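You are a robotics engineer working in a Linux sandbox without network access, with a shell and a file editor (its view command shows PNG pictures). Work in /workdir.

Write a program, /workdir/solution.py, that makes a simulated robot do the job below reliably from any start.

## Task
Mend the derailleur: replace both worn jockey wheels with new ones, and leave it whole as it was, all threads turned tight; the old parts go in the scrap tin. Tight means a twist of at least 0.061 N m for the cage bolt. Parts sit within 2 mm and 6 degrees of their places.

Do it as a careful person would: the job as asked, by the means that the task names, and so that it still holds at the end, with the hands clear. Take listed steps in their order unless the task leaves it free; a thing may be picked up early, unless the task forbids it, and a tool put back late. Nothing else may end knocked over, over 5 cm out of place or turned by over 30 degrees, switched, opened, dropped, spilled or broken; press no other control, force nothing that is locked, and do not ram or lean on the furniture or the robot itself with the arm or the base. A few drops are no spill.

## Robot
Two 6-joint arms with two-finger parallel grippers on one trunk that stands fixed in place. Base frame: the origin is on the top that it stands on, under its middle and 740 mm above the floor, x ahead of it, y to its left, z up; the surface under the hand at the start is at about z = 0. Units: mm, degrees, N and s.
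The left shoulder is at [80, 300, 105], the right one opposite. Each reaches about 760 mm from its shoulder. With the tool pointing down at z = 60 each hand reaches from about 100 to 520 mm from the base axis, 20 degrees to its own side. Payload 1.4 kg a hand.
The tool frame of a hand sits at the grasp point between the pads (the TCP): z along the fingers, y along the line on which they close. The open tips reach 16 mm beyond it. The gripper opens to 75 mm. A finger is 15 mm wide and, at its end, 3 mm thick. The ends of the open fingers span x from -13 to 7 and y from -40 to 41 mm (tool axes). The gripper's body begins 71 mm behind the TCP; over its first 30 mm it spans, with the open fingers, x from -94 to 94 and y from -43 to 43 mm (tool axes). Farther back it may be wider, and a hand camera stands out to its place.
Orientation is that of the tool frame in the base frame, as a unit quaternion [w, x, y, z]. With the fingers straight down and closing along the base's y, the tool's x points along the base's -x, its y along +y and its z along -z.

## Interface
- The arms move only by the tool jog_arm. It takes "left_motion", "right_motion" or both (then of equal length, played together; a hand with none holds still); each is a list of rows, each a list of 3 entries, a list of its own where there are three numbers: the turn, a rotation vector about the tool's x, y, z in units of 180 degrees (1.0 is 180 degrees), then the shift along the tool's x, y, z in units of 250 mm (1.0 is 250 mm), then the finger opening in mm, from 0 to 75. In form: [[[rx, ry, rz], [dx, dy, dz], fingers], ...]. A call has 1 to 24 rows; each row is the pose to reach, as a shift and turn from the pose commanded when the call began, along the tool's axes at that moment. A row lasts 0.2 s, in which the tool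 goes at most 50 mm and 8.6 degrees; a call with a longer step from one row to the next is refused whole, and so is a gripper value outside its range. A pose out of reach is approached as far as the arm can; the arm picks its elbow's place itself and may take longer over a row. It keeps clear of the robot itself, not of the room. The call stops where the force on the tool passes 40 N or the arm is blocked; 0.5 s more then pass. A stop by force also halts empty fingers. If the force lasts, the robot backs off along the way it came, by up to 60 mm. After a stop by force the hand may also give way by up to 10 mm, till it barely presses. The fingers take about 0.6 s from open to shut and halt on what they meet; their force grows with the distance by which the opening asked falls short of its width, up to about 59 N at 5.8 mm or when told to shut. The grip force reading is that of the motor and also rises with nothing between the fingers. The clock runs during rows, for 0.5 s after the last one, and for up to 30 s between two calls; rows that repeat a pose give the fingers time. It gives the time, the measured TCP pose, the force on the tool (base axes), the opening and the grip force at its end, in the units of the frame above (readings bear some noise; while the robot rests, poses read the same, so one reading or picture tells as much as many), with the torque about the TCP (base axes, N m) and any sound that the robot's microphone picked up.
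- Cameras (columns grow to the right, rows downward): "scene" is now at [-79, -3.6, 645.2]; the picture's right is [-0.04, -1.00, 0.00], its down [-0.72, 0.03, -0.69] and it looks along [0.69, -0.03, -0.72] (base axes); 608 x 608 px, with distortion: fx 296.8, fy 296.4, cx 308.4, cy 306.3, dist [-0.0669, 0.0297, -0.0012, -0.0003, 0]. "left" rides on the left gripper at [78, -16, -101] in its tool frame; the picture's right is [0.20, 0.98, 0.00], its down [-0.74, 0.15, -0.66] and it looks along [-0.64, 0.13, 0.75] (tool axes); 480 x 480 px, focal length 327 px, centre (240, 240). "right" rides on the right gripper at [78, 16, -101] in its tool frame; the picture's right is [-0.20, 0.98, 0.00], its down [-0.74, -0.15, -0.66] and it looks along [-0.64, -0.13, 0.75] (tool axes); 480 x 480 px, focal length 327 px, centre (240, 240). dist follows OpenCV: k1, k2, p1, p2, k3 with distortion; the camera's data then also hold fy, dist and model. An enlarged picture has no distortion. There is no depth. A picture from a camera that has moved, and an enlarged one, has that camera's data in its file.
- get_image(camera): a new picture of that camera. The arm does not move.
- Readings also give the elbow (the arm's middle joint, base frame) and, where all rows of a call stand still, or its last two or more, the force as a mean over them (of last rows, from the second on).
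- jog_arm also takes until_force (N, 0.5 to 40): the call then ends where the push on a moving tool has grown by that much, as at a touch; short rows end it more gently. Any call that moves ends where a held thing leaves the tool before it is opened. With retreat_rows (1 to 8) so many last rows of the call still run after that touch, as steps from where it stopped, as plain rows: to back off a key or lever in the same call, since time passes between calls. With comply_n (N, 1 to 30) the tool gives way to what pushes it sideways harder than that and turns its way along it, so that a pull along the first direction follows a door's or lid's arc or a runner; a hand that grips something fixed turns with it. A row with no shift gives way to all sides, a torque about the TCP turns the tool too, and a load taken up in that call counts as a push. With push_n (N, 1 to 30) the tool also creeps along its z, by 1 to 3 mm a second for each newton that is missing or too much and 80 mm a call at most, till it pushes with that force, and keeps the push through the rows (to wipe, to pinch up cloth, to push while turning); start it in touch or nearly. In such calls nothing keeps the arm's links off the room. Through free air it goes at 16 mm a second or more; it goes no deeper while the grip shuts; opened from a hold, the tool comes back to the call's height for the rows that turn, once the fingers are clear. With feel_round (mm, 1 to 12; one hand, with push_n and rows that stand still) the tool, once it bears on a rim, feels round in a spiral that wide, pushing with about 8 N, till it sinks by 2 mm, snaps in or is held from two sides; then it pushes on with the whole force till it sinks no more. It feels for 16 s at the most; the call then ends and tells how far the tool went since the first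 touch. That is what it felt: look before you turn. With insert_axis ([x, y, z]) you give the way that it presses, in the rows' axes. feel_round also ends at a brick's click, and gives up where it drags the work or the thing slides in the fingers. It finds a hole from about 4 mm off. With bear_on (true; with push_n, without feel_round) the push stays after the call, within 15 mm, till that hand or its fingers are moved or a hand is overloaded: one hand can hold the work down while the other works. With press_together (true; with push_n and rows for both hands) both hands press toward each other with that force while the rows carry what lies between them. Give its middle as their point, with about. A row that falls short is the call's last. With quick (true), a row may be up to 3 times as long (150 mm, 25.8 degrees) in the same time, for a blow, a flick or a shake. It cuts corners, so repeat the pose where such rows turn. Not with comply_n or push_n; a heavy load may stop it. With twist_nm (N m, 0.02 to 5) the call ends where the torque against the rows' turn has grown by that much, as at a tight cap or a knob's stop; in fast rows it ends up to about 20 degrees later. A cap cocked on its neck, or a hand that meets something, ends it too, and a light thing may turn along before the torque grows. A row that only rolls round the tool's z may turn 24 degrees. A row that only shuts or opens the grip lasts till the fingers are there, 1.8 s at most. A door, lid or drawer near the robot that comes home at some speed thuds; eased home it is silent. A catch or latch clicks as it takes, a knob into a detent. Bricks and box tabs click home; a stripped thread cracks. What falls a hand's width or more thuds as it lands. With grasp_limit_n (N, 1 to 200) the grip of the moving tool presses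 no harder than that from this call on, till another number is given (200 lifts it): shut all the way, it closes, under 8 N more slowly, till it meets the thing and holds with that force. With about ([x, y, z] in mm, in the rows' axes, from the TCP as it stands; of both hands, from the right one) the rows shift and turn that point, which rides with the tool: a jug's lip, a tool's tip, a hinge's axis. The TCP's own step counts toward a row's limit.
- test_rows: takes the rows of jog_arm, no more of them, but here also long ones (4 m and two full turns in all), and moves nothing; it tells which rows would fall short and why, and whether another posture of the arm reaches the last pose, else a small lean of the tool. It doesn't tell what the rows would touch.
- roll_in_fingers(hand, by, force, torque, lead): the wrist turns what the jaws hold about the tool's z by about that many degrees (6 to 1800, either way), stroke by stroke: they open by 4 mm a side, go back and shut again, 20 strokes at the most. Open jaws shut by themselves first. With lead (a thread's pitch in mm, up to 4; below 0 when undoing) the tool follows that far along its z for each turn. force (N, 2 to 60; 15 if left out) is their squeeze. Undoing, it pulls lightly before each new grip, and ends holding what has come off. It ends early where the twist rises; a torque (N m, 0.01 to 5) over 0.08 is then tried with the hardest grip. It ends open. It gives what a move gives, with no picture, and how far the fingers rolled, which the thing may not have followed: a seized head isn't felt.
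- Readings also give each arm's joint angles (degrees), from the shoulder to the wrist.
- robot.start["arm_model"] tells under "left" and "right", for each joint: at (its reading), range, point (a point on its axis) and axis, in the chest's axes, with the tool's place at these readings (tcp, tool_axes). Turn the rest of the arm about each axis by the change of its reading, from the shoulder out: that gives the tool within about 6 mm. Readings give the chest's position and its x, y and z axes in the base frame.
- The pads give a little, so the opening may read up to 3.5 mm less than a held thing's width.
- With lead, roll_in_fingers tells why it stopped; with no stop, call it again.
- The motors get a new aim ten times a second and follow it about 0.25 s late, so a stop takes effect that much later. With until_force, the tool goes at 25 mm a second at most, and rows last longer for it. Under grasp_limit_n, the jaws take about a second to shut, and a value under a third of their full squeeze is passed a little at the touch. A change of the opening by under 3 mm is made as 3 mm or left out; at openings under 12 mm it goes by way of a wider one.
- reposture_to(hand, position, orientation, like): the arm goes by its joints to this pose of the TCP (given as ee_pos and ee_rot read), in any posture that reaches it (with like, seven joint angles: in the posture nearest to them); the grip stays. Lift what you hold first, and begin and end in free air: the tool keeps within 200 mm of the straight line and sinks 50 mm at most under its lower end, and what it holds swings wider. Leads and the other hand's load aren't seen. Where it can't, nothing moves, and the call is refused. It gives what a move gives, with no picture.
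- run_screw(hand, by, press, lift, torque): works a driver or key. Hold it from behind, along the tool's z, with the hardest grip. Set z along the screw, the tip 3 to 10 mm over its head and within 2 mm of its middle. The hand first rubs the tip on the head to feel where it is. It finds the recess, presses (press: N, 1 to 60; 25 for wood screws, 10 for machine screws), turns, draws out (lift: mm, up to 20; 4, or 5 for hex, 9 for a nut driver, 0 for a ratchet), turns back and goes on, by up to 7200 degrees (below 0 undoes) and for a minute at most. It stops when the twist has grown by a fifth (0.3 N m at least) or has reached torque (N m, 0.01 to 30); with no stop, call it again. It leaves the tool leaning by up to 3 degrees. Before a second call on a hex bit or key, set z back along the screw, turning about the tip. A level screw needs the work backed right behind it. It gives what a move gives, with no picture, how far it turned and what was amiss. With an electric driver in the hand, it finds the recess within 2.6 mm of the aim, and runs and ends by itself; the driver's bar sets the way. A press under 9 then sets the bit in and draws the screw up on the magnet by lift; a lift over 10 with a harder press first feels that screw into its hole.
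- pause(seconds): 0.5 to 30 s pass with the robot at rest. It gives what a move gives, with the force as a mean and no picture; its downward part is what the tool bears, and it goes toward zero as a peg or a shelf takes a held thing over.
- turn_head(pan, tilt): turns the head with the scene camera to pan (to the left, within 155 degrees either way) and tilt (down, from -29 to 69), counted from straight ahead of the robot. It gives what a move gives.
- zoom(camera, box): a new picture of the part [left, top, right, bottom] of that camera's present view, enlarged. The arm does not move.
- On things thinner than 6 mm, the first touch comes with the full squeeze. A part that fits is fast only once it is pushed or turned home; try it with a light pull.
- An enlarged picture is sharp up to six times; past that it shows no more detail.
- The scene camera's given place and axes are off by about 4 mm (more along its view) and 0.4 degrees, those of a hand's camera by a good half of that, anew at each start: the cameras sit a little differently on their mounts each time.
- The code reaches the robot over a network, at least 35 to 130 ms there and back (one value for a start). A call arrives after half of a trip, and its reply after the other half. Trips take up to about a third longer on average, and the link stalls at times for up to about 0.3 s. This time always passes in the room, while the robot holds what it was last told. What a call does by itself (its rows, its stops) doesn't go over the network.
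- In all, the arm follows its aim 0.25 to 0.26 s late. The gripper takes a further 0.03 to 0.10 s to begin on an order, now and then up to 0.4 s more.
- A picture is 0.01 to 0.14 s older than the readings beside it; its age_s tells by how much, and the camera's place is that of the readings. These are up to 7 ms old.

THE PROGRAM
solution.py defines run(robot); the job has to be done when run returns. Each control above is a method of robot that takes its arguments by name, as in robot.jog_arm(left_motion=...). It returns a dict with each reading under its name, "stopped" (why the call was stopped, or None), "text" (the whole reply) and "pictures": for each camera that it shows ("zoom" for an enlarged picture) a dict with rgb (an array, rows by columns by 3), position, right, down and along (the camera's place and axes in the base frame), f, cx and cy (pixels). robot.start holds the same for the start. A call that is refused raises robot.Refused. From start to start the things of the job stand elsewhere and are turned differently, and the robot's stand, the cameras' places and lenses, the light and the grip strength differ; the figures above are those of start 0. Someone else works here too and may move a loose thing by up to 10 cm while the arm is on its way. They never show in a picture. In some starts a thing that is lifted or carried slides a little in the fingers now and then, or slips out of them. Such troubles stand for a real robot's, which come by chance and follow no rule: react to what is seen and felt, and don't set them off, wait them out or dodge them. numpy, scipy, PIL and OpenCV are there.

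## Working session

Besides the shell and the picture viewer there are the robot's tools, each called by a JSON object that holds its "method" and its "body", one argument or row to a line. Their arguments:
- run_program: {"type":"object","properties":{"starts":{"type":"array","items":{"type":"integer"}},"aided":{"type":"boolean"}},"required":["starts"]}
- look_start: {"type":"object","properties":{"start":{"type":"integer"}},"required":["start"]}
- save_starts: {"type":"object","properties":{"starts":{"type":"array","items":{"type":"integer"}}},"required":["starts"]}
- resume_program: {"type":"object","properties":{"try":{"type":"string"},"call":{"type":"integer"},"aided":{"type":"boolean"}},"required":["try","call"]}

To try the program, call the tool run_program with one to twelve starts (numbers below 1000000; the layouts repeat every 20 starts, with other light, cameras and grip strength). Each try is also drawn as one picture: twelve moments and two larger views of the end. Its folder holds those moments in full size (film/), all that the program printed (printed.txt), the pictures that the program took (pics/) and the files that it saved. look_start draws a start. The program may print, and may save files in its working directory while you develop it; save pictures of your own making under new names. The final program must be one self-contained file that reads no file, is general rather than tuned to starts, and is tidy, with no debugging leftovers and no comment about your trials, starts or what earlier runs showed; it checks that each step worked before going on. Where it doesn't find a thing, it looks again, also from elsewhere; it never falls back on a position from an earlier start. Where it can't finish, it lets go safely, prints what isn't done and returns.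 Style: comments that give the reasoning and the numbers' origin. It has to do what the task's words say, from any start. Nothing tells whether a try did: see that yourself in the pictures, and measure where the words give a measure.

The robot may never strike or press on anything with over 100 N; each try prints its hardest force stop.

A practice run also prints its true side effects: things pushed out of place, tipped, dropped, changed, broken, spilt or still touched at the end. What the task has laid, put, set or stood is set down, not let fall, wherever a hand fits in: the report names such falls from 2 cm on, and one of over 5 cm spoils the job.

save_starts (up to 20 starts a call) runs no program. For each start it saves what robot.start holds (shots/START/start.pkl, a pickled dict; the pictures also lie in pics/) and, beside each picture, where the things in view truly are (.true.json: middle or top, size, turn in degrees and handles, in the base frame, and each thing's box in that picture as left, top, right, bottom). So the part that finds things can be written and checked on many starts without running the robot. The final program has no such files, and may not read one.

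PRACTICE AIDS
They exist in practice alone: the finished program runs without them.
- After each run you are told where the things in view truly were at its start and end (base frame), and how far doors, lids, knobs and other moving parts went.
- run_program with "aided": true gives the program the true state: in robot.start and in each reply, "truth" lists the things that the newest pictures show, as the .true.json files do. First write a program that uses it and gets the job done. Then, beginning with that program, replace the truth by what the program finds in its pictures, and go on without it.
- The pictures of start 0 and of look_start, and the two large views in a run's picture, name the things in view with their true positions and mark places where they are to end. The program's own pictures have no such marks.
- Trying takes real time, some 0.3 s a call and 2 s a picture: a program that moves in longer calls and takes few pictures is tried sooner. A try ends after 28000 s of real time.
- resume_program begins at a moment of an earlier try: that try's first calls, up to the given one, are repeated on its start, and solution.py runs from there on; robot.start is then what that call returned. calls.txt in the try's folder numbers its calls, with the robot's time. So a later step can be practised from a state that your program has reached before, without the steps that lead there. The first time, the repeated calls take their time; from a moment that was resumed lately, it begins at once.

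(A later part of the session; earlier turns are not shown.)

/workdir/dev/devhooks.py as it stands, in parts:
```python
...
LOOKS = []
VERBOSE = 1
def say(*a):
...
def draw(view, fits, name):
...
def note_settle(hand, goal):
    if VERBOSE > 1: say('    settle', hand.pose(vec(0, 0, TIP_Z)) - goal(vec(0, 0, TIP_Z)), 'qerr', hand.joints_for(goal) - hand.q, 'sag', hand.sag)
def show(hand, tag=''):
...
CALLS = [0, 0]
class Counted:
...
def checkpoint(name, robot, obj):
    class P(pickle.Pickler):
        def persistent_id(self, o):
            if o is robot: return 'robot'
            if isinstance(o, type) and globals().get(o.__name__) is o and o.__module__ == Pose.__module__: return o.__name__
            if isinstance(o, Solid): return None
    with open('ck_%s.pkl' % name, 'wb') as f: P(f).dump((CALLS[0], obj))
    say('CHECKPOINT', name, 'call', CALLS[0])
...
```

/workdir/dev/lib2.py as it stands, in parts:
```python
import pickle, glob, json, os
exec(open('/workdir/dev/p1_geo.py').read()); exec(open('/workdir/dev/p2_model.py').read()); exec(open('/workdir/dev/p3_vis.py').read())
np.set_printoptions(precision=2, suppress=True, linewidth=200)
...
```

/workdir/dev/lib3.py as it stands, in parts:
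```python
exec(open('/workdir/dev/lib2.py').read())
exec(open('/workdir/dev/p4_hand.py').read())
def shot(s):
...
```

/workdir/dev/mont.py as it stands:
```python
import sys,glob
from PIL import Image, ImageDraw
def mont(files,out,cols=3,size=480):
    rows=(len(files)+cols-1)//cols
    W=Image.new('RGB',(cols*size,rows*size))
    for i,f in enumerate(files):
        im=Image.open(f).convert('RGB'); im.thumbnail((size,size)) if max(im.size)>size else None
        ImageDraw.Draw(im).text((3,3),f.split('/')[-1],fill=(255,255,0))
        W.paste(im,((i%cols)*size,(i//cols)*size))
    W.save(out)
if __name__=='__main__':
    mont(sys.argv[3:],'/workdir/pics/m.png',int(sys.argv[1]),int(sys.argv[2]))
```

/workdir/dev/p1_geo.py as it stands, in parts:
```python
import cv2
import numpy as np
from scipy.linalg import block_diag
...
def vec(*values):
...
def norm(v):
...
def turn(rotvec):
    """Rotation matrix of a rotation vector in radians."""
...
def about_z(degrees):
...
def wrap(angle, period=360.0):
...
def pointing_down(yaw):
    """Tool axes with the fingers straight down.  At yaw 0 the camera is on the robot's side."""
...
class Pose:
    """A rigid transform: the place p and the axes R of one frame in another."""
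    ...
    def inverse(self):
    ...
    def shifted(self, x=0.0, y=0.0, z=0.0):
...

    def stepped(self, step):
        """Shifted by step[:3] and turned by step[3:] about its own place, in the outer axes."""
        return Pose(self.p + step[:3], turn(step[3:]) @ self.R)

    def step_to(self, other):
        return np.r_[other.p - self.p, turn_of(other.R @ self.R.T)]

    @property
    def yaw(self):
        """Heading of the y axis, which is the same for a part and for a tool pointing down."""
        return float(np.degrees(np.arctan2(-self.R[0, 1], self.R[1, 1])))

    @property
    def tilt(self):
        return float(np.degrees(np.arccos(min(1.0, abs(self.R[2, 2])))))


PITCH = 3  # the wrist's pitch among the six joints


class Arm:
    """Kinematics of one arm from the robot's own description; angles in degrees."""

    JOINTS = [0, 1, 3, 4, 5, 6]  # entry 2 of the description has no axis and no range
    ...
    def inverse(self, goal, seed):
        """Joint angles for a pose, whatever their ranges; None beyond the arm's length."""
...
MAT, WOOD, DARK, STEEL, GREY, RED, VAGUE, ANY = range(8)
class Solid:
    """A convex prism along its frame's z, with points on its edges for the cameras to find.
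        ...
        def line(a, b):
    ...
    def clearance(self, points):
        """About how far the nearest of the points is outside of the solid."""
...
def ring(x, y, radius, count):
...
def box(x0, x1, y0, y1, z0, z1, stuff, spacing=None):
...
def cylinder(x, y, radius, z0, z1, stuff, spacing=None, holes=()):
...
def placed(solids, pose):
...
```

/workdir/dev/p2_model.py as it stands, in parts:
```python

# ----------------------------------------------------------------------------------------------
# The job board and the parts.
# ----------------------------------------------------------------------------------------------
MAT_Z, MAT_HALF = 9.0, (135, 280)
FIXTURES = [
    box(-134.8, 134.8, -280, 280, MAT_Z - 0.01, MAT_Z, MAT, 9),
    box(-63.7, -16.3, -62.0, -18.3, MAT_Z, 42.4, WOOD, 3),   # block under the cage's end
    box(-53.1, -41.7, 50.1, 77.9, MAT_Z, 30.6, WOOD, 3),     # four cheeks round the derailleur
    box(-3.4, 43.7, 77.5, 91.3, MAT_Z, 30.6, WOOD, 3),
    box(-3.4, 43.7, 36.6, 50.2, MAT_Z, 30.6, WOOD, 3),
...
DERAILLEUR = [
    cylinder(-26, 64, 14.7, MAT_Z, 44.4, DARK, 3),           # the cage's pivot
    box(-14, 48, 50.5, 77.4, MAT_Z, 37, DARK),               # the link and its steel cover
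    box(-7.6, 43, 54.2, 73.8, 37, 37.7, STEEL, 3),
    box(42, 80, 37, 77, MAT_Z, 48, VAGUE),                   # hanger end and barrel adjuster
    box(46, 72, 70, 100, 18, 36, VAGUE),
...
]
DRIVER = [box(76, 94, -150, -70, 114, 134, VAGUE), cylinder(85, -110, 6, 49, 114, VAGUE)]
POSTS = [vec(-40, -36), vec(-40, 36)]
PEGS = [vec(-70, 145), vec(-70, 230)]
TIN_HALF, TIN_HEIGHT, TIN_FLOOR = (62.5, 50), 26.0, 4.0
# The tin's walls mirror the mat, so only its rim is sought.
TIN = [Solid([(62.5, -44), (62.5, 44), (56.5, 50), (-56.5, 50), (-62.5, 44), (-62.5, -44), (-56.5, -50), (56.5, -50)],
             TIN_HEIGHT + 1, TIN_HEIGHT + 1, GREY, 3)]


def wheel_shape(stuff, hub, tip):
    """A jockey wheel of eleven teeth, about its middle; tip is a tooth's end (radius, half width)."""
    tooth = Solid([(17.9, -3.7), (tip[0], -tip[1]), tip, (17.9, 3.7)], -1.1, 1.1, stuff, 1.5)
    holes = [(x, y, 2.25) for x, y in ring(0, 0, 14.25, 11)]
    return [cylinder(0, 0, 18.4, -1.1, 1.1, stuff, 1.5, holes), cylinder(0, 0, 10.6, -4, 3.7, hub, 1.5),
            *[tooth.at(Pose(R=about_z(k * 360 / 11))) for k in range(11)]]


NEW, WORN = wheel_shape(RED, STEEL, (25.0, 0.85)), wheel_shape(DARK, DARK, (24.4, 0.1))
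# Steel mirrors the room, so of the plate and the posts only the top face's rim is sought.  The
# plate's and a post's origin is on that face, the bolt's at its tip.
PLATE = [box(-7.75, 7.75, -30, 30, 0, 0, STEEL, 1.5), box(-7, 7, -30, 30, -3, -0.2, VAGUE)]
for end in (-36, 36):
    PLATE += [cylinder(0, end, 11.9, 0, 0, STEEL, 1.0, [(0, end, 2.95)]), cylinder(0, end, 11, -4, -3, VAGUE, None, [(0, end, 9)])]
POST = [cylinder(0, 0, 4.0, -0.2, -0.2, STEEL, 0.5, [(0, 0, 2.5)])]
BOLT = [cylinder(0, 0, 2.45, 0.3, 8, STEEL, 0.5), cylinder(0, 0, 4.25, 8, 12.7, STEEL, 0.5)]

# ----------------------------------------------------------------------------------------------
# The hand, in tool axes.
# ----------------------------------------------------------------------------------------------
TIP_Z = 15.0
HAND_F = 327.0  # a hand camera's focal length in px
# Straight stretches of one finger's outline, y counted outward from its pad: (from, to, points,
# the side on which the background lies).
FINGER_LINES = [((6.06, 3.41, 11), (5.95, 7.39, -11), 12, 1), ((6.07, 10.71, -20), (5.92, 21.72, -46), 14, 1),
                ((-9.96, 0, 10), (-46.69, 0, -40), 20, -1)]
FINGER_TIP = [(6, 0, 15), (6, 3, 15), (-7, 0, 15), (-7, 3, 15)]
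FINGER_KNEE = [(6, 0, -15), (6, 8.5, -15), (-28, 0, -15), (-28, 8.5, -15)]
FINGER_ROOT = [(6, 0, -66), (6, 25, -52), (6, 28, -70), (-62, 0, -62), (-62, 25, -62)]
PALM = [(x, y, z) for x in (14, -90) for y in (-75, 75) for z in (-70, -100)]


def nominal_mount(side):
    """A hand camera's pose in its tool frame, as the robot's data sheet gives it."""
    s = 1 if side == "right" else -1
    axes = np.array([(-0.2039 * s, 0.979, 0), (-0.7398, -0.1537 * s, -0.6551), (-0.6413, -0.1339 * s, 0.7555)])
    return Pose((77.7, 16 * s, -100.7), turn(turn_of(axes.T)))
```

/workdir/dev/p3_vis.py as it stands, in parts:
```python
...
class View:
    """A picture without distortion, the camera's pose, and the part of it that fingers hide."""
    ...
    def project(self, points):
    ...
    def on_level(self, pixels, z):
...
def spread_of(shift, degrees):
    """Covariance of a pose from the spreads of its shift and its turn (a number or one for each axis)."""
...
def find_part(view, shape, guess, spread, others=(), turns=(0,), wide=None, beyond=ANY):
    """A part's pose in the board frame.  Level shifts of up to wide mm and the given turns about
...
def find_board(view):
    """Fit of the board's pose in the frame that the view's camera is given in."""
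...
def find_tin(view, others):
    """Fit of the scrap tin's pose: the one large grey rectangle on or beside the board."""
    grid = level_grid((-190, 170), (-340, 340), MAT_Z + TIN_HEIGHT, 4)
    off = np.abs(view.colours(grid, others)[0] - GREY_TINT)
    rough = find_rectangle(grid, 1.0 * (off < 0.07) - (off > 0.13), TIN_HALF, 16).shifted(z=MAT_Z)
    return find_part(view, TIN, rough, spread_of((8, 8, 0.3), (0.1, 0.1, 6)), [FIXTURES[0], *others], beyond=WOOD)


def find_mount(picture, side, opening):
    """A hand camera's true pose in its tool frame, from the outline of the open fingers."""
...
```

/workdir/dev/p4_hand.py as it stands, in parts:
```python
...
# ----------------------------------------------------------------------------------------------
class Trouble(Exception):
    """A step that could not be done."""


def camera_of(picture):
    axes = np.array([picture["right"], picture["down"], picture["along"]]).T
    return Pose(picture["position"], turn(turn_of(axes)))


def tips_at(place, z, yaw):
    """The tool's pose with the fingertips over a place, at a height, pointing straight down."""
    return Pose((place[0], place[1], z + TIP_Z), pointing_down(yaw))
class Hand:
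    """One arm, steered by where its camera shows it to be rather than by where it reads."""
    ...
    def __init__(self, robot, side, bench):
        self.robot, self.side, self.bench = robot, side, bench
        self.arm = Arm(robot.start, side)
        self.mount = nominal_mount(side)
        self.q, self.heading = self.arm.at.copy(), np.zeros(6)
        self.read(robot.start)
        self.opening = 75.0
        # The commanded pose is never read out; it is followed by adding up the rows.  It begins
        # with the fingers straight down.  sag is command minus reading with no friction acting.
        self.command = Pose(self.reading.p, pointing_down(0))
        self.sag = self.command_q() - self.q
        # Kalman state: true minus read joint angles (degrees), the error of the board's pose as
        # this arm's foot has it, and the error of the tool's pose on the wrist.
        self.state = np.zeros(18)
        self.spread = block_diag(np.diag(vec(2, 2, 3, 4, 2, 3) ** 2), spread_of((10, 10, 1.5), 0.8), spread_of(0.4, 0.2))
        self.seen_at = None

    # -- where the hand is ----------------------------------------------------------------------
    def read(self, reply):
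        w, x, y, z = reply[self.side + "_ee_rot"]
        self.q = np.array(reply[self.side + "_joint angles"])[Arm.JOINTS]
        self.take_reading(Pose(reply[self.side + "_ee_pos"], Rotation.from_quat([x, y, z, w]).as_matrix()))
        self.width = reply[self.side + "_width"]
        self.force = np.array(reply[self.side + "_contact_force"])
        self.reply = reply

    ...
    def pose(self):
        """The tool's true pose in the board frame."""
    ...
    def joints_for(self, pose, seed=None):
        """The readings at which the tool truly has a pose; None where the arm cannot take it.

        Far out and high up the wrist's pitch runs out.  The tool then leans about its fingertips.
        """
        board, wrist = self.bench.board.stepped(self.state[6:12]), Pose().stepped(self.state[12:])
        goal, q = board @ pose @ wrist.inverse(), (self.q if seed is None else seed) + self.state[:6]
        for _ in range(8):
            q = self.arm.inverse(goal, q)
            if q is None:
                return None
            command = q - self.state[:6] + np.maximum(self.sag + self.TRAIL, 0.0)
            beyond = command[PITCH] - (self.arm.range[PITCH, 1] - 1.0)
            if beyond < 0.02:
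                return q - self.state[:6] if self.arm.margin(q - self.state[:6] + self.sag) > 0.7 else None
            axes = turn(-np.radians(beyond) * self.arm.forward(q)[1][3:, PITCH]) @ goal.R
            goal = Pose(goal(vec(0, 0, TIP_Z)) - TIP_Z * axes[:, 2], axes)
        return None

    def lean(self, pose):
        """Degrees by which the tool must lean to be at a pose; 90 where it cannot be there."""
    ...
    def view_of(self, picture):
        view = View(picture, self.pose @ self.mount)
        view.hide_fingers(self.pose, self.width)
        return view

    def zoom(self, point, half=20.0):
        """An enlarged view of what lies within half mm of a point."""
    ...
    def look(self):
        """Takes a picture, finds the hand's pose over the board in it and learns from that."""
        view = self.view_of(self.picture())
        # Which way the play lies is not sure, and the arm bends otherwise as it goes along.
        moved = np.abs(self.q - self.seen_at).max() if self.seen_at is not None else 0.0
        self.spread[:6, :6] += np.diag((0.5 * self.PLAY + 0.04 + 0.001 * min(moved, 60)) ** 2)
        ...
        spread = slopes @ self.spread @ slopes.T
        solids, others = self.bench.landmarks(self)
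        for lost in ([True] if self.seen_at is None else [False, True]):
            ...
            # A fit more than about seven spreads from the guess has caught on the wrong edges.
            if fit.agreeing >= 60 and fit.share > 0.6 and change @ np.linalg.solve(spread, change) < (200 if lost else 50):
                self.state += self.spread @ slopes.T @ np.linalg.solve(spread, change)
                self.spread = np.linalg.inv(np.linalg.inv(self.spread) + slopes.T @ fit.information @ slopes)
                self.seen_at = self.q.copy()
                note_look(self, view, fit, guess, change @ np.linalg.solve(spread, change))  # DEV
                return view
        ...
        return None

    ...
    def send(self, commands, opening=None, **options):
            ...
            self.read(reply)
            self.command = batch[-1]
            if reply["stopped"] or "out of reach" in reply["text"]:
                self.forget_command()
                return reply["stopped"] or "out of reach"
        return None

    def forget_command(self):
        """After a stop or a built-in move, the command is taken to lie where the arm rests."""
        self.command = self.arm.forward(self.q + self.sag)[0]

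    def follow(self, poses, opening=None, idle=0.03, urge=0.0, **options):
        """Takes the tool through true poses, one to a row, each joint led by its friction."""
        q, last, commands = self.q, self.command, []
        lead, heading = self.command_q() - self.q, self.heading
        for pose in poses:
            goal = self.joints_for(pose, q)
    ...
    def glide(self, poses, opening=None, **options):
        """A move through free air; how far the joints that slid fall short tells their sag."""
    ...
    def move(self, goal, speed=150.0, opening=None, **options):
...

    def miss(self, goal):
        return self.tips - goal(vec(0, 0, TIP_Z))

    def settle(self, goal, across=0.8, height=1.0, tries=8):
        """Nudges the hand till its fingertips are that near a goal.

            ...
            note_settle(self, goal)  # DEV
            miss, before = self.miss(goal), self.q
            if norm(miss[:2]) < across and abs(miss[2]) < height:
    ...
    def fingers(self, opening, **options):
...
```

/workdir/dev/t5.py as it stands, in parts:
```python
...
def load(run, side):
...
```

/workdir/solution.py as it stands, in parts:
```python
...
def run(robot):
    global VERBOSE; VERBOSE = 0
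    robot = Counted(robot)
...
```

```bash
cd /workdir/dev; python3 - <<'E'
s=open('p2_model.py').read()
a=s.index('DRIVER = ['); b=s.index('# ----------------------------------------------------------------------------------------------\n# The hand')
s=s[:a]+'''DRIVER = [box(76, 94, -150, -70, 114, 134, VAGUE), cylinder(85, -110, 6, 49, 114, VAGUE)]
BEHIND = [box(180, 500, -240, 240, 0, 300, VAGUE)]           # the leaflet stands there
POSTS, POST_TOP = [vec(-40, -36), vec(-40, 36)], 56.0
PEGS, PEG_TOP = [vec(-70, 145), vec(-70, 230)], 21.0
HOLES, HOLDER_TOP = [vec(-95, -129), vec(-95, -101)], 27.0
RAILS, RAIL_TOP = vec(-84, -215), 21.0

TIN_HALF, TIN_HEIGHT, TIN_FLOOR = (62.5, 50), 26.0, 4.0
# The tin's walls mirror the mat, so only its rim is sought.
TIN = [Solid([(62.5, -44), (62.5, 44), (56.5, 50), (-56.5, 50), (-62.5, 44), (-62.5, -44), (-56.5, -50), (56.5, -50)],
             TIN_HEIGHT + 1, TIN_HEIGHT + 1, GREY, 3)]
TIN_WALLS = [box(*sides, 0, TIN_HEIGHT, VAGUE)
             for sides in ((-63, -59, -50, 50), (59, 63, -50, 50), (-63, 63, -50, -46), (-63, 63, 46, 50))]
TIN_HULL = [box(-66, 66, -54, 54, 0, TIN_HEIGHT + 2, VAGUE)]


def wheel_shape(stuff, hub, tip):
    """A jockey wheel of eleven teeth, about its middle; tip is a tooth's end (radius, half width)."""
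    tooth = Solid([(17.9, -3.9), (tip[0], -tip[1]), tip, (17.9, 3.9)], -1.1, 1.1, stuff, 1.5)
    holes = [(x, y, 2.25) for x, y in ring(0, 0, 14.25, 11)]
    return [cylinder(0, 0, 18.4, -1.1, 1.1, stuff, 1.5, holes), cylinder(0, 0, 10.6, -4, 3.7, hub, 1.5),
            *[tooth.at(Pose(R=about_z(k * 360 / 11))) for k in range(11)]]


def plate_shape():
    """The cage plate, about the middle of its top.  Steel mirrors the room, so only that face is sought."""
    solids = [box(-7.75, 7.75, -30, 30, 0, 0, STEEL, 1.5), box(-7, 7, -30, 30, -3, -0.2, VAGUE)]
    for end in (-36, 36):
        solids += [cylinder(0, end, 11.9, 0, 0, STEEL, 1.0, [(0, end, 2.95)]),
                   cylinder(0, end, 11, -4, -3, VAGUE, holes=[(0, end, 9)])]
    return solids


POST = [cylinder(0, 0, 4.2, -0.3, -0.3, STEEL, 0.5), cylinder(0, 0, 2.35, -0.29, -0.29, DARK, 0.4)]


@dataclass
class Kind:
    """What parts of one sort share."""
    shape: list      # solids whose edges the cameras seek
    hull: list       # plain solids that stand for it as an obstacle
    radius: float
    top: float       # heights over its origin: of its top, and of the fingertips that take it
    tips: float
    width: float     # what the fingers read when they hold it
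    opening: float
    squeeze: float
    turns: tuple = (0,)


TEETH = tuple(range(-16, 17, 4))  # a wheel looks the same every 32.7 degrees
DISC = [cylinder(0, 0, 26, -1.5, 1.5, VAGUE), cylinder(0, 0, 12, -4, 4, VAGUE)]
NEW = Kind(wheel_shape(RED, STEEL, (25.0, 0.95)), DISC, 26, 4, -3.2, 47, 62, 40, TEETH)
WORN = Kind(wheel_shape(DARK, DARK, (24.4, 0.1)), DISC, 26, 4, -3.0, 46.5, 62, 40, TEETH)
PLATE = Kind(plate_shape(), [box(-9, 9, -30, 30, -4, 0.5, VAGUE), *[cylinder(0, y, 13, -4, 0.5, VAGUE) for y in (-36, 36)]],
             48, 0, -5.0, 15.2, 30, 40)
# An M5 bolt, about its tip: 8 mm of thread under a head 5 mm high.
BOLT = Kind([cylinder(0, 0, 2.45, 0.3, 8, STEEL, 0.5), cylinder(0, 0, 4.25, 8, 12.7, STEEL, 0.5)],
            [cylinder(0, 0, 5, 0, 13, VAGUE)], 8, 13, 9.4, 6.8, 19, 30)


@dataclass(eq=False)
class Part:
    name: str
    kind: Kind
    pose: Pose  # where it was last seen or set down


'''+s[b:]
s=s.replace('''def nominal_mount(side):''','''def hand_outline(opening):
    """Points on the fingers and on the gripper's body, to keep them clear of things."""
    def frame(x0, x1, y0, y1, z, spacing):
        xs, ys = (np.linspace(a, b, int((b - a) / spacing) + 2) for a, b in ((x0, x1), (y0, y1)))
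        return [(x, y, z) for x in xs for y in ys]

    finger = [point for z in (15, 10, 5, 0, -5, -10, -20, -35, -50, -65)
              for point in frame(-7 + 0.7 * (z - 15), 6, 0, np.interp(z, (-52, -15, 15), (25, 8.5, 3)), z, 4 if z > -15 else 12)]
    finger = np.array(finger) + vec(0, opening / 2, 0)
    return np.vstack([finger, finger * vec(1, -1, 1), *[frame(-94, 94, -43, 43, z, 15) for z in (-71, -90, -110, -130)]])


def nominal_mount(side):''')
s=s.replace("PALM = [(x, y, z) for x in (14, -90) for y in (-75, 75) for z in (-70, -100)]\n\n\n","PALM = [(x, y, z) for x in (14, -90) for y in (-75, 75) for z in (-70, -100)]\n\n\n")
open('p2_model.py','w').write(s)
s=open('p1_geo.py').read()
s=s.replace("import cv2\n","from dataclasses import dataclass\n\nimport cv2\n",1)
open('p1_geo.py','w').write(s)
s=open('p3_vis.py').read()
s=s.replace("[FIXTURES[0], *others], beyond=WOOD)","[FIXTURES[0], *others],\n                     (-6, 0, 6), 16, WOOD)")
open('p3_vis.py','w').write(s)

s=open('p4_hand.py').read()
s=s.replace('''class Trouble(Exception):
    """A step that could not be done."""
''','''class Trouble(Exception):
    """A step that could not be done."""


class Lost(Trouble):
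    """A part is not where it should be."""

    def __init__(self, part, how):
        super().__init__("the %s %s" % (part.name, how))
        self.part = part
''')
s=s.replace('''        self.opening = 75.0
''','''        self.opening, self.mat_ratio = 75.0, None
        self.load, self.grip = None, None  # the part in the fingers, and its pose in the tool frame
''')
s=s.replace('''    @property
    def tips(self):
        return self.pose(vec(0, 0, TIP_Z))
''','''    @property
    def point(self):
        """The point that is steered, in the tool frame: the load's origin, else between the fingertips."""
        return self.grip.p if self.load else vec(0, 0, TIP_Z)

    @property
    def place(self):
        return self.pose(self.point)

    def at(self, place, yaw):
        """The tool's pose that has the steered point at a place, and the load level."""
        axes = pointing_down(yaw)
        if self.load:
            axes = turn(np.cross(axes @ self.grip.R[:, 2], (0, 0, 1))) @ axes
        return Pose(place - axes @ self.point, axes)
''')
s=s.replace("The tool then leans about its fingertips.","The tool then leans about the steered point.")
s=s.replace("goal = Pose(goal(vec(0, 0, TIP_Z)) - TIP_Z * axes[:, 2], axes)","goal = Pose(goal(self.point) - axes @ self.point, axes)")
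s=s.replace("view = View(picture, self.pose @ self.mount)","view = View(picture, self.pose @ self.mount, self.mat_ratio)")
s=s.replace("                self.seen_at = self.q.copy()\n","                self.seen_at, self.mat_ratio = self.q.copy(), view.mat_ratio\n")
s=s.replace('''    def miss(self, goal):
        return self.tips - goal(vec(0, 0, TIP_Z))

''','')
s=s.replace('"""Nudges the hand till its fingertips are that near a goal.','"""Nudges the hand till the steered point is that near its goal.')
s=s.replace("miss, before = self.miss(goal), self.q","miss, before = self.place - goal(self.point), self.q")
s=s.replace('''            self.command = batch[-1]
            if reply["stopped"] or "out of reach" in reply["text"]:
                self.forget_command()
                return reply["stopped"] or "out of reach"
        return None
''','''            self.command = batch[-1]
            stopped = reply["stopped"] or ("out of reach" if "out of reach" in reply["text"] else None)
            if stopped:
                self.forget_command()
            if self.load and self.width < self.load.kind.width / 2:
                raise self.loses("slipped out of the fingers")
            if stopped:
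                return stopped
        return None

    def loses(self, how):
        part, self.load = self.load, None
        part.pose = self.pose @ self.grip
        return Lost(part, how)
''')
s=s.replace("fit.share > 0.6","fit.share > 0.55")
s+='''
    def route(self, corners, goal):
        """Poses along level stretches through corners to a goal, the wrist's roll changing evenly."""
        start = self.pose
        corners = np.array([start.p, *corners, goal.p])
        lengths = np.r_[0, np.cumsum(np.linalg.norm(np.diff(corners, axis=0), axis=1) + 1e-6)]
        # The roll is counted from the arm's bearing, so it never goes the way round past its stop.
        first, last = (wrap(pose.yaw - self.bearing(pose.p)) for pose in (start, goal))
        poses, count = [], int(max(lengths[-1] / 25, abs(last - first) / 6)) + 1
        for share in np.arange(1, count + 1) / count:
            place = vec(*[np.interp(share * lengths[-1], lengths, column) for column in corners.T])
            level = about_z(self.bearing(place) + first + share * (last - first))
            poses.append(Pose(place, level @ about_z(-goal.yaw) @ goal.R))
        return poses

    def bearing(self, place):
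        return self.arm.bearing(self.bench.board(place)) - self.bench.board.yaw

    def room(self, poses, opening, solids):
        """How near the hand comes to the solids at these poses."""
        outline = hand_outline(opening)
        points = np.vstack([pose(outline) for pose in poses])
        return min(solid.clearance(points) for solid in solids)

    def travel(self, goal, opening=None):
        """Up over all that lies on the board, across and round the driver, and down to a goal."""
        here = self.pose
        height = CLEAR_Z + max(TIP_Z, self.point[2] + (4 if self.load and self.load.kind is not BOLT else 0))
        if norm(here.p[:2] - goal.p[:2]) < 8 and abs(wrap(here.yaw - goal.yaw)) < 10:
            stopped = self.move(goal, 60, opening)
        else:
            stopped = here.p[2] < height - 3 and self.move(here.shifted(z=height - here.p[2]), 80)
            start, above = self.pose.p, goal.shifted(z=max(0.0, height - goal.p[2]))
            z = max(start[2], above.p[2])
            ways = [[], [(start[0], above.p[1], z)], [(above.p[0], start[1], z)], [(-70, start[1], z), (-70, above.p[1], z)]]
            # The shortest way with 20 mm to spare, or else the one with most.
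            poses = max((self.route(way, above) for way in ways),
                        key=lambda poses: (min(20.0, self.room(poses, 75, DRIVER + BEHIND)), -len(poses)))
            stopped = stopped or self.glide(poses, opening)
            if not stopped and above.p[2] > goal.p[2]:
                stopped = self.move(goal, 70)
        if stopped:
            raise Trouble("the %s hand was stopped on its way (%s)" % (self.side, stopped))
'''
s=s.replace('''def camera_of(picture):''','''CLEAR_Z = 76.0  # over the loosened bolts, which at 68 mm are the highest things but the driver


def camera_of(picture):''')
open('p4_hand.py','w').write(s)
E
cat > p5_bench.py <<'E'


# ----------------------------------------------------------------------------------------------
# What stands where.
# ----------------------------------------------------------------------------------------------
def level(place, z, yaw=0.0):
    return Pose((place[0], place[1], z), about_z(yaw))


# Heights of the parts' origins when they are home.
WHEEL_Z, PLATE_Z, BOLT_Z = 50.0, 58.0, 50.0


class Bench:
    """The board's pose in the base frame, and all that is on it in the board frame."""

    def __init__(self, robot):
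        self.robot, self.board, self.tin = robot, None, None
        self.posts = [post.copy() for post in POSTS]
        ends = ("right", "left")
        self.bolts = [Part(end + " cage bolt", BOLT, level(post, BOLT_Z)) for end, post in zip(ends, POSTS)]
        self.worn = [Part(end + " worn wheel", WORN, level(post, WHEEL_Z)) for end, post in zip(ends, POSTS)]
        self.new = [Part(end + " new wheel", NEW, level(peg, PEG_TOP + 4)) for end, peg in zip(ends, PEGS)]
        self.plate = Part("cage plate", PLATE, level(np.mean(POSTS, 0), PLATE_Z))
        self.parts = [*self.bolts, *self.worn, *self.new, self.plate]
        self.hands = [Hand(robot, side, self) for side in ("right", "left")]

    def hulls(self, but=()):
        """Stand-ins for the loose parts, wherever they lie or are held."""
        held = {hand.load: hand.pose @ hand.grip for hand in self.hands if hand.load}
        return [solid for part in self.parts if part not in but for solid in placed(part.kind.hull, held.get(part, part.pose))]

    def landmarks(self):
        """The solids that a camera finds itself by, and those that may hide them."""
        return FIXTURES + DERAILLEUR, DRIVER + self.hulls() + (placed(TIN_HULL, self.tin) if self.tin else [])

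    def obstacles(self, but=()):
        return FIXTURES[1:] + DERAILLEUR + DRIVER + BEHIND + placed(TIN_WALLS, self.tin) + self.hulls(but)

    def scene_view(self):
        """The head's view of the board, with the camera in the board frame; None if it is not seen."""
        whole = self.robot.zoom(camera="scene", box=[0, 0, 608, 608])["pictures"]["zoom"]
        view = View(whole, camera_of(whole))
        fit = find_board(view)
        note_fit("board", view, fit)  # DEV
        if fit.agreeing < 200 or fit.share < 0.5:
            return None
        # The board lies flat; the fit's height and tilt are the camera's errors.
        board = level(view.on_level(view.project(fit.pose.p), 0.0)[0], 0.0, fit.pose.yaw)
        if self.board is None or norm(board.p - self.board.p) > 8 or abs(wrap(board.yaw - self.board.yaw)) > 2:
            self.board = board
            for hand in self.hands:
                hand.forget_board()
        view.camera = fit.pose.inverse() @ view.camera
        return view

    def survey(self):
        """Finds the board, turning the head if it must."""
        view = self.scene_view()
        for pan, tilt in ((0, 50), (30, 50), (-30, 50), (0, 35), (0, 65)):
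            if view is None:
                self.robot.turn_head(pan=pan, tilt=tilt)
                view = self.scene_view()
        if view is None:
            raise Trouble("the job board is not to be seen")
        return view

    def see_tin(self, view):
        fit = find_tin(view, FIXTURES[1:] + DERAILLEUR + DRIVER + self.hulls())
        note_fit("tin", view, fit)  # DEV
        if fit.agreeing >= 40 and fit.share > 0.55:
            self.tin = level(fit.pose.p, MAT_Z, fit.pose.yaw)
            return True
        return False
E
python3 - <<'E'
s=open('/workdir/dev/p4_hand.py').read()
s=s.replace("self.bench.landmarks(self)","self.bench.landmarks()")
s=s.replace('''        self.spread = block_diag(np.diag(vec(2, 2, 3, 4, 2, 3) ** 2), spread_of((10, 10, 1.5), 0.8), spread_of(0.4, 0.2))
        self.seen_at = None
''','''        self.spread = block_diag(np.diag(vec(2, 2, 3, 4, 2, 3) ** 2), np.eye(6), spread_of(0.4, 0.2))
        self.seen_at = None
''')
s=s.replace('''    def read(self, reply):''','''    def forget_board(self):
        """The board's pose is new from the head's camera, and only as good as that."""
        self.state[6:12], self.spread[6:12], self.spread[:, 6:12], self.seen_at = 0, 0, 0, None
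        self.spread[6:12, 6:12] = spread_of((10, 10, 1.5), 0.8)

    def read(self, reply):''')
open('/workdir/dev/p4_hand.py','w').write(s)
E
```

```text
(no output)
```

```bash
cd /workdir/dev; cat > p6_job.py <<'E'


# ----------------------------------------------------------------------------------------------
# The job.
# ----------------------------------------------------------------------------------------------
def up(z):
    return vec(0, 0, z)


@dataclass
class Seat:
    """Where a part is to go; rise is how much higher it stands when it lands beside its hole or pin."""
    pose: Pose
    rise: float = 0.0


class Job:
    def __init__(self, robot):
        self.robot, self.bench, self.working = robot, Bench(robot), None
        self.hands = self.bench.hands

    # -- getting ready --------------------------------------------------------------------------
    def prepare(self):
        for hand in self.hands:
            fit = find_mount(self.robot.start["pictures"][hand.side], hand.side, hand.width)
            say("mount", hand.side, fit.agreeing, round(fit.share, 2), fit.pose.p - hand.mount.p)  # DEV
            hand.mount = fit.pose
        self.bench.survey()
        for hand in self.hands:
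            self.park(hand)
        self.find_tin()
        for hand in reversed(self.hands):
            self.use(hand)

    def park(self, hand):
        """Beside the board's end, out of the other arm's way and of the head's view."""
        place = vec(220, 340 if hand.side == "left" else -340, 140)
        hand.travel(self.bench.board.inverse() @ Pose(place, pointing_down(0)))

    def use(self, hand):
        """Only one hand is over the board at a time; it first learns how its readings err there."""
        if self.working not in (None, hand):
            self.park(self.working)
        self.working = hand
        if hand.seen_at is None:
            seen, side = 0, 1 if hand.side == "left" else -1
            for x, y, roll in ((-70, 70, 0), (-50, 40, 50), (-90, 110, -30), (-40, 120, 0), (-90, 0, 30)):
                place = vec(x, side * y, 100)
                hand.travel(hand.at(place, hand.bearing(place) - side * roll))
                seen += hand.look() is not None
                if seen == 2:
                    return
            raise Trouble("the %s hand's camera does not find the board" % hand.side)

    def look(self, hand):
        """A look that must succeed: where it fails, the hand rises a little and looks again."""
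        for _ in range(3):
            view = hand.look()
            if view:
                return view
            hand.move(hand.pose.shifted(z=12), 60)
        raise Trouble("the %s hand lost sight of the board" % hand.side)

    def find_tin(self):
        if not self.bench.see_tin(self.bench.survey()):
            raise Trouble("the scrap tin is not to be seen")

    # -- choosing a hand and its heading --------------------------------------------------------
    def approach(self, hand, part, pose, lift=6.0):
        """The best heading for a hand at a part's pose, and its cost; over 4 will not do."""
        kind, bearing, obstacles = part.kind, hand.bearing(pose.p), self.bench.obstacles(but=[part])
        if kind is PLATE:
            yaws = [yaw for yaw in (pose.yaw - 90, pose.yaw + 90) if abs(wrap(yaw - bearing)) < 112]
        else:
            yaws = bearing + np.arange(-100, 101, 10)
        best = (np.inf, None)
        for yaw in yaws:
            tool = tips_at(pose.p, pose.p[2] + kind.tips, yaw)
            room = hand.room([tool], kind.opening, obstacles)
            cost = hand.lean(tool.shifted(z=lift)) + 0.2 * max(0, 5 - room) + 2 * max(0, -room) + abs(wrap(yaw - bearing)) / 150
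            best = min(best, (cost, wrap(yaw)))
        return best

    def choose(self, part, seats):
        """The cheapest way of taking a part to one of some seats: cost, hand, seat and two headings."""
        ways = []
        for hand in self.hands:
            cost, yaw = self.approach(hand, part, part.pose)
            for seat in seats:
                cost_there, yaw_there = self.approach(hand, part, seat.pose, seat.rise + 2)
                ways.append((cost + cost_there + 0.5 * (hand is not self.working), hand, seat, yaw, yaw_there))
        way = min(ways, key=lambda way: way[0])
        say("choose", part.name, [round(w[0], 1) for w in ways], way[1].side, way[2].pose.p, way[3:])  # DEV
        return way

    def sweep(self, hand, place):
        """The widest range of headings, up to half a turn, over which a hand stands upright on a bolt."""
        yaws, best, run = hand.bearing(np.r_[place, 0]) + np.arange(-110, 111, 10), [0], []
        for yaw in yaws:
            run = run + [yaw] if hand.lean(tips_at(place, PLATE_Z + 8, yaw)) < 2.5 else []
            best = max(best, run, key=len)
        middle, half = (best[0] + best[-1]) / 2, min(90.0, max(0.0, (best[-1] - best[0]) / 2 - 5))
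        return middle - half, middle + half

    # -- seeing parts ---------------------------------------------------------------------------
    def see(self, hand, part, shift=2.0, wide=None):
        """Finds a lying part again, near where it was and at the same height."""
        kind = part.kind
        view = hand.zoom(part.pose.p, kind.radius + 8)
        fit = find_part(view, kind.shape, part.pose, spread_of((shift, shift, 0.2), (0.5, 0.5, 4)), (), kind.turns, wide)
        note_fit(part.name, view, fit, part.pose)  # DEV
        if fit.share < 0.4:
            raise Lost(part, "is not where it was")
        part.pose = fit.pose

    def see_load(self, hand):
        """Finds how the load sits in the fingers now: it can slide and swing between the pads."""
        part, tool = hand.load, hand.pose
        view = hand.zoom(hand.place + up(part.kind.top / 2), part.kind.radius + 8)
        tool = hand.pose
        axes = block_diag(tool.R, tool.R)
        spread = {id(NEW): spread_of((2, 0.6, 0.7), (0.7, 3, 4)), id(PLATE): spread_of((2, 0.3, 0.7), (0.5, 2, 0.5)),
                  id(BOLT): spread_of((1, 0.15, 0.4), (0.3, 1.5, 0.01))}[id(part.kind)]
        fit = find_part(view, part.kind.shape, tool @ hand.grip, axes @ spread @ axes.T)
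        note_fit("held " + part.name, view, fit, tool @ hand.grip)  # DEV
        if fit.share > 0.4:
            hand.grip = tool.inverse() @ fit.pose

    def see_post(self, hand, index):
        guess = level(self.bench.posts[index], POST_TOP)
        view = hand.zoom(guess.p, 14)
        fit = find_part(view, POST, guess, spread_of((1.5, 1.5, 0.01), 0.01), wide=3)
        note_fit("post %d" % index, view, fit, guess)  # DEV
        if fit.share < 0.5:
            raise Trouble("a post of the cage is not bare")
        self.bench.posts[index] = fit.pose.p[:2]

    # -- taking and putting ---------------------------------------------------------------------
    def take(self, hand, part, yaw):
        kind = part.kind

        def over(rise):
            place = part.pose.p + up(max(kind.tips, MAT_Z - part.pose.p[2]) + rise)
            return hand.at(place, yaw + wrap(part.pose.yaw + 90 - yaw, 180) if kind is PLATE else yaw)

        clear = kind.top - kind.tips + 2
        hand.travel(over(clear + 6), kind.opening)
        self.look(hand)
        if kind in (NEW, PLATE):
            self.see(hand, part, wide=5)
        hand.settle(over(clear), 1.0, 2.0, 4)
        hand.move(over(0), 25)
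        hand.settle(over(0), 1.3, 0.8, 4)
        self.shut(hand, part)
        self.hold(hand, part)
        hand.move(hand.pose.shifted(z=13), 20)

    def shut(self, hand, part):
        hand.fingers(0, grasp_limit_n=part.kind.squeeze)
        if abs(hand.width - part.kind.width) > 2:
            show(hand, "bad width")  # DEV
            hand.fingers(part.kind.opening)
            raise Lost(part, "is not between the fingers")

    def hold(self, hand, part):
        """Notes how a part sits in the shut fingers, while it still lies at a known height."""
        hand.look()
        if part.kind in (NEW, PLATE):
            self.see(hand, part, wide=2)
        hand.load, hand.grip = part, hand.pose.inverse() @ part.pose
        if part.kind is BOLT:
            hand.grip.p[1] = 0.0
        show(hand, "holds %s %s" % (part.name, hand.grip.p))  # DEV

    def heading(self, hand, seat, yaw):
        """The heading near yaw at which the load lies as its seat does."""
        if hand.load.kind is not PLATE:
            return yaw
        return yaw + wrap(seat.pose.yaw - (hand.at(seat.pose.p, yaw) @ hand.grip).yaw, 180)

    def insert(self, hand, seat, yaw):
        """Lowers the load onto its pin or into its hole.

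        The arm lands only to within a millimetre, about the play that there is; so the load is set
        on the rim lightly, rubbed round the aim, and lifted for a new try if it has not sunk in.
        """
        def over(shift, rise):
            return hand.at(seat.pose.p + np.r_[shift, seat.rise + rise], self.heading(hand, seat, yaw))

        def sunk():
            return seat.pose.p[2] + seat.rise - hand.place[2]

        enough = min(3.5, 0.55 * seat.rise)
        for attempt, aim in enumerate([vec(0, 0), vec(0, 0), *ring(0, 0, 0.7, 3), *ring(0, 0, 1.3, 5)]):
            self.look(hand)
            self.see_load(hand)
            hand.settle(over(aim, 2.5), 0.5, 1.3, 6)
            press = enough + 1.5
            hand.follow(hand.line(over(aim, -press), 10))
            push, log = np.zeros(2), []
            for _ in range(4):
                miss = hand.place[:2] - seat.pose.p[:2] - aim
                log.append("(%.1f %.1f sunk %.1f F%.0f)" % (*miss, sunk(), hand.force[2]))  # DEV
                if sunk() > enough:
                    break
                push = 0.6 * push - miss / max(norm(miss), 0.3)
                hand.follow([over(aim + push, -press)])
            if sunk() > 0.6 * enough:
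                hand.follow(hand.line(over(hand.place[:2] - seat.pose.p[:2], -seat.rise - 1.5), 12))
                hand.look()
                log.append("home %.1f %s" % (sunk(), hand.place - seat.pose.p))  # DEV
                if sunk() > seat.rise - min(2.5, 0.45 * seat.rise):
                    say("  IN", hand.load.name, attempt, *log)  # DEV
                    return
            say("  out", hand.load.name, attempt, *log)  # DEV
            hand.move(over(aim, 4), 25)
        raise Trouble("the %s does not go into its place" % hand.load.name)

    def put(self, hand, seat, yaw):
        part = hand.load
        hand.travel(hand.at(seat.pose.p + up(seat.rise + 6), self.heading(hand, seat, yaw)))
        if seat.rise:
            self.insert(hand, seat, yaw)
        else:
            hand.look()
            hand.settle(hand.at(seat.pose.p + up(4), self.heading(hand, seat, yaw)), 1.5, 2, 3)
            hand.move(hand.at(seat.pose.p - up(1), self.heading(hand, seat, yaw)), 20)
        self.release(hand, seat.pose.p[2])

    def release(self, hand, z):
        part, pose = hand.load, hand.pose @ hand.grip
        hand.load, part.pose = None, level(pose.p, z, pose.yaw)
        hand.fingers(part.kind.width + 11)
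        hand.move(hand.pose.shifted(z=part.kind.top - part.kind.tips + 8), 40)

    def carry(self, part, seats, posts=()):
        cost, hand, seat, yaw, yaw_there = self.choose(part, seats())
        self.use(hand)
        if posts:
            hand.travel(hand.at(seat.pose.p + up(POST_TOP + 14 - seat.pose.p[2]), yaw_there), 62)
            self.look(hand)
            for index in posts:
                self.see_post(hand, index)
            seat = seats()[0]
        self.take(hand, part, yaw)
        self.put(hand, seat, yaw_there)
        check(self, hand, part)  # DEV

    # -- the bolts ------------------------------------------------------------------------------
    def arc(self, place, heights, yaws):
        count = int(abs(yaws[1] - yaws[0]) / 7.5) + 1
        return [tips_at(place, z, yaw) for z, yaw in np.linspace((heights[0], yaws[0]), (heights[1], yaws[1]), count + 1)[1:]]

    def regrip(self, hand, bolt, z, yaw, look):
        """Opens, turns back to a heading just over the head, and takes the bolt again."""
        place = bolt.pose.p
        hand.fingers(BOLT.opening)
        now = yaw + wrap(hand.pose.yaw - hand.bearing(place)) - wrap(yaw - hand.bearing(place))
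        poses = self.arc(place, (z + 4, z + 4), (now, yaw))
        hand.glide([pose.shifted(z=-min(3, max(0, k + 7 - len(poses)) / 2)) for k, pose in enumerate(poses)])
        if look:
            self.look(hand)
        hand.settle(tips_at(place, z, yaw), 1.5, 1.0, 5)
        self.shut(hand, bolt)

    def bolt_hand(self, index):
        """The hand that turns a bolt in the fewest strokes, of those that reach its hole in the holder."""
        ways = []
        for hand in self.hands:
            low, high = self.sweep(hand, self.bench.posts[index])
            cost, yaw = self.approach(hand, self.bench.bolts[index], level(HOLES[index], HOLDER_TOP - 8), 10)
            ways.append((cost - (high - low) / 40 + 0.5 * (hand is not self.working), hand, low, high, yaw))
        say("bolt hand", [(w[1].side, np.array([w[0], *w[2:]])) for w in ways])  # DEV
        return min(ways, key=lambda way: way[0])[1:]

    def unscrew(self, index):
        bolt = self.bench.bolts[index]
        hand, low, high, yaw = self.bolt_hand(index)
        self.use(hand)
        hand.travel(tips_at(bolt.pose.p, PLATE_Z + 12, low), BOLT.opening)
        turned = 0.0
        while turned < 2300:
            heights = [PLATE_Z + 1.6 + min(4.0, 0.8 * angle / 360) for angle in (turned, turned + high - low)]
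            self.regrip(hand, bolt, heights[0], low, turned < 2 * (high - low))
            hand.follow(self.arc(bolt.pose.p, heights, (low, high)))
            if turned < 2 * (high - low):
                hand.look()
            turned += high - low
        bolt.pose = level(bolt.pose.p, POST_TOP - 1.1)
        self.hold(hand, bolt)
        hand.move(hand.pose.shifted(z=10), 20)
        self.put(hand, Seat(level(HOLES[index], HOLDER_TOP - 8), 8), yaw)
        check(self, hand, bolt)  # DEV

    # -- the steps ------------------------------------------------------------------------------
    def tin_seats(self, index):
        return [Seat(level(self.bench.tin(vec(25.5 * (2 * index - 1), 0, 0)), MAT_Z + TIN_FLOOR + 4))]

    def plate_seat(self):
        a, b = self.bench.posts
        return [Seat(level((a + b) / 2, PLATE_Z, np.degrees(np.arctan2(a[0] - b[0], b[1] - a[1]))), 2.0)]
E
cat >> devhooks.py <<'E'
FITS = []
def note_fit(name, view, fit, guess=None):
    n = len(FITS)
    FITS.append(dict(name=name, rgb=cv2.imencode('.png', view.rgb)[1], f=view.f, centre=view.centre, cp=view.camera.p, cR=view.camera.R, hidden=np.packbits(view.hidden), ratio=view.mat_ratio, p=fit.pose.p, R=fit.pose.R, gp=guess and guess.p, gR=guess and guess.R))
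    d = guess.step_to(fit.pose) if guess else np.zeros(6)
    say('  fit', n, name, fit.agreeing, round(fit.share, 2), fit.pose.p, 'yaw %.1f tilt %.1f' % (fit.pose.yaw, fit.pose.tilt), 'moved', d[:3], np.degrees(d[3:]))
    draw(view, [fit], 'fit%03d.jpg' % n)
def check(job, hand, part):
    r = job.robot.get_image(camera=hand.side); b = job.bench.board.p
    key = {id(NEW): 'red', id(WORN): 'worn', id(PLATE): 'plate', id(BOLT): 'bolt'}[id(part.kind)]
    say('DONE', part.name, part.pose.p, 't', hand.reply['time'], 'calls', CALLS[0], [(o['centre'], o['yaw'], o['tilt']) for o in r.get('truth', []) if 'centre' in o and key in o['name']])
_save0 = save
def save():
    _save0(); pickle.dump(FITS, open('fits.pkl', 'wb'))
E
python3 - <<'E'
s=open('devhooks.py').read()
s=s.replace("            if isinstance(o, Solid): return None\n","            for k in ('NEW', 'WORN', 'PLATE', 'BOLT'):\n                if o is globals()[k]: return k\n")
s=s.replace("if isinstance(o, type) and globals().get(o.__name__) is o and o.__module__ == Pose.__module__: return o.__name__","if isinstance(o, type) and globals().get(o.__name__) is o and o.__module__ == Pose.__module__: return o.__name__")
s=s.replace("hand.pose(vec(0, 0, TIP_Z)) - goal(vec(0, 0, TIP_Z))","hand.place - goal(hand.point)")
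s=s.replace("VERBOSE = 1","VERBOSE = 0")
open('devhooks.py','w').write(s)
s=open('p2_model.py').read()
s=s.replace("@dataclass\nclass Kind:","@dataclass(eq=False)\nclass Kind:")
open('p2_model.py','w').write(s)
E
cat > build.sh <<'E'
#!/bin/bash
cd /workdir/dev; cat p1_geo.py p2_model.py p3_vis.py p4_hand.py p5_bench.py p6_job.py devhooks.py "$@" > ../solution.py; python3 -m py_compile ../solution.py
E
cat > e14.py <<'E'
def run(robot):
    robot = Counted(robot)
    try:
        job = Job(robot); B = job.bench
        job.prepare(); say('board', B.board.p, B.board.yaw, 'tin', B.tin.p, B.tin.yaw)
        for i in (0, 1): job.unscrew(i)
        checkpoint('bolts', robot, job)
        job.carry(B.plate, lambda: [Seat(level(RAILS, RAIL_TOP + 3))])
        for i in (0, 1): job.carry(B.worn[i], lambda: job.tin_seats(i))
        checkpoint('bare', robot, job)
        for i in (0, 1): job.carry(B.new[i], lambda: [Seat(level(B.posts[i], WHEEL_Z), 10)], [i])
        checkpoint('wheels', robot, job)
        job.carry(B.plate, job.plate_seat, [0, 1])
        checkpoint('plated', robot, job)
    finally: save()
E
./build.sh e14.py
```

```text
(no output)
```

{"method": "run_program", "body": {
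  "starts": [0],
  "aided": true
}}

```text
start 0: the program crashed; ended at 512 s after 252 calls; force stops 0; side effects: none; picture: runs/017_start0/film.png
truly, at the start (base frame, mm): red jockey wheel middle [265.0, 90.0, 25.0], turned -90.0 degrees; red jockey wheel middle [265.0, 175.0, 25.0], turned -90.0 degrees; silver cage plate middle [295.0, -55.0, 56.0], turned -90.0 degrees; worn jockey wheel middle [295.0, -19.0, 50.0], turned -90.0 degrees; worn jockey wheel middle [295.0, -91.0, 50.0], turned -90.0 degrees; scrap tin top [380.0, -270.0, 13.0], turned -90.0 degrees; scrap tin middle [380.0, -270.0, 22.0], turned -90.0 degrees; yellow hex driver middle [420.0, -165.0, 71.0], turned -90.0 degrees; derailleur job board middle [335.0, -55.0, 25.0], turned -90.0 degrees; long-cage derailleur middle [349.0, -30.0, 32.0], turned -90.0 degrees; derailleur leaflet middle [594.0, -30.0, 133.0], turned -91.0 degrees
truly, at the end (base frame, mm): red jockey wheel middle [265.0, 90.0, 25.0], turned -90.0 degrees; red jockey wheel middle [265.0, 175.0, 25.0], turned -90.0 degrees; silver cage plate middle [291.0, -55.0, 57.0], turned -96.0 degrees; cage bolt middle [239.0, -155.0, 26.0], turned 10.0 degrees; cage bolt middle [240.0, -183.0, 26.0], turned -6.0 degrees; worn jockey wheel middle [295.0, -20.0, 50.0], turned -87.0 degrees; worn jockey wheel middle [295.0, -92.0, 50.0], turned -87.0 degrees; scrap tin top [380.0, -270.0, 13.0], turned -90.0 degrees; derailleur job board middle [335.0, -55.0, 25.0], turned -90.0 degrees; long-cage derailleur middle [348.0, -31.0, 32.0], turned -90.0 degrees; yellow hex driver middle [420.0, -165.0, 71.0], turned -90.0 degrees; scrap tin middle [380.0, -270.0, 22.0], turned -90.0 degrees; derailleur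 leaflet middle [594.0, -30.0, 133.0], turned -91.0 degrees
Traceback (most recent call last):
  File "solution.py", line 1416, in run
    job.carry(B.plate, lambda: [Seat(level(RAILS, RAIL_TOP + 3))])
    ~~~~~~~~~^^^^^^^^^^^^^^^^^^^^^^^^^^^^^^^^^^^^^^^^^^^^^^^^^^^^^
  File "solution.py", line 1273, in carry
    self.take(hand, part, yaw)
    ~~~~~~~~~^^^^^^^^^^^^^^^^^
  File "solution.py", line 1178, in take
    self.see(hand, part, wide=5)
    ~~~~~~~~^^^^^^^^^^^^^^^^^^^^
  File "solution.py", line 1141, in see
    raise Lost(part, "is not where it was")
<run_path>.Lost: the cage plate is not where it was
```

```bash
cd /workdir; cat runs/017_start0/dev.txt; R=runs/017_start0; python3 dev/mont.py 3 520 $R/fit00[0-9].jpg
```

```text
mount right 79 0.86 [0.6  3.08 0.7 ]
mount left 77 0.84 [ 1.73  1.46 -1.8 ]
  fit 0 board 604 0.76 [323.22 -61.69  -3.92] yaw 0.1 tilt 0.6 moved [0. 0. 0.] [0. 0. 0.]
  fit 1 board 613 0.77 [323.42 -61.64  -4.32] yaw 0.1 tilt 0.6 moved [0. 0. 0.] [0. 0. 0.]
  fit 2 tin 100 0.95 [  49.23 -212.38    9.02] yaw 1.4 tilt 0.0 moved [0. 0. 0.] [0. 0. 0.]
board [320.8  -61.34   0.  ] 0.07914565200075288 tin [  49.23 -212.38    9.  ] 1.4114379024119867
bolt hand [('right', array([ -3.82, -47.57, 132.43,  33.3 ])), ('left', array([  90.13, -166.01, -126.01,  -91.38]))]
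holds right cage bolt [-0.63  0.   25.05] r t 239.0 tip [-39.44 -36.43  64.95] yaw 132.3 tilt 0.4 w 6.6 grip 49.1 F [-0.9 -0.1  0.9] T [0.04, -0.01, -0.02]  
  fit 3 held right cage bolt 22 0.88 [ -94.75 -130.19   34.83] yaw -99.2 tilt 3.2 moved [ 0.27 -0.05  0.03] [ 1.8  -2.74  0.03]
  IN right cage bolt 0 (0.3 0.6 sunk 3.9 F1) home 8.3 [ 0.52  0.44 -0.29]
DONE right cage bolt [ -94.48 -128.56   19.  ] t 255.3 calls 118 [([295.0, -19.0, 57.0], -90.0, 0), ([240.0, -183.0, 26.0], -6.0, 0)]
bolt hand [('right', array([ -3.82, -38.9 , 141.1 ,  39.54])), ('left', array([  -2.65, -145.92,   34.08,   29.67]))]
holds left cage bolt [ 0.66  0.   25.87] r t 474.2 tip [-40.97  35.64  65.77] yaw 140.9 tilt 1.0 w 6.6 grip 50.4 F [ 0.6  1.7 -0.7] T [-0.02, -0.05, -0.03]  
  fit 4 held left cage bolt 18 0.58 [ -95.84 -100.92   34.65] yaw -101.4 tilt 0.9 moved [0.27 0.1  0.19] [-0.8   1.   -0.02]
  out left cage bolt 0 (0.1 -1.2 sunk 2.0 F3) (0.0 -1.0 sunk 2.1 F2) (0.2 -1.1 sunk 2.2 F4) (0.0 -1.0 sunk 2.1 F4) home 2.2 [-0.04 -1.29  5.83]
  fit 5 held left cage bolt 26 0.93 [ -95.8  -103.27   26.39] yaw -101.3 tilt 2.0 moved [0.58 0.08 0.21] [ 1.82 -2.13  0.05]
  IN left cage bolt 1 (0.4 0.4 sunk 3.3 F0) (0.0 0.3 sunk 3.7 F1) home 8.2 [ 0.62  0.84 -0.24]
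DONE left cage bolt [ -94.38 -100.16   19.  ] t 507.1 calls 247 [([239.0, -155.0, 26.0], 10.0, 0), ([240.0, -183.0, 26.0], -6.0, 0)]
CHECKPOINT bolts call 247
choose cage plate [np.float64(1.2), np.float64(91.2)] right [ -84. -215.   24.] (90.0, 90.0)
  fit 6 cage plate 79 0.38 [-39.85  -0.47  58.06] yaw 0.4 tilt 0.6 moved [ 0.15 -0.47  0.06] [ 0.54 -0.15  0.38]
```

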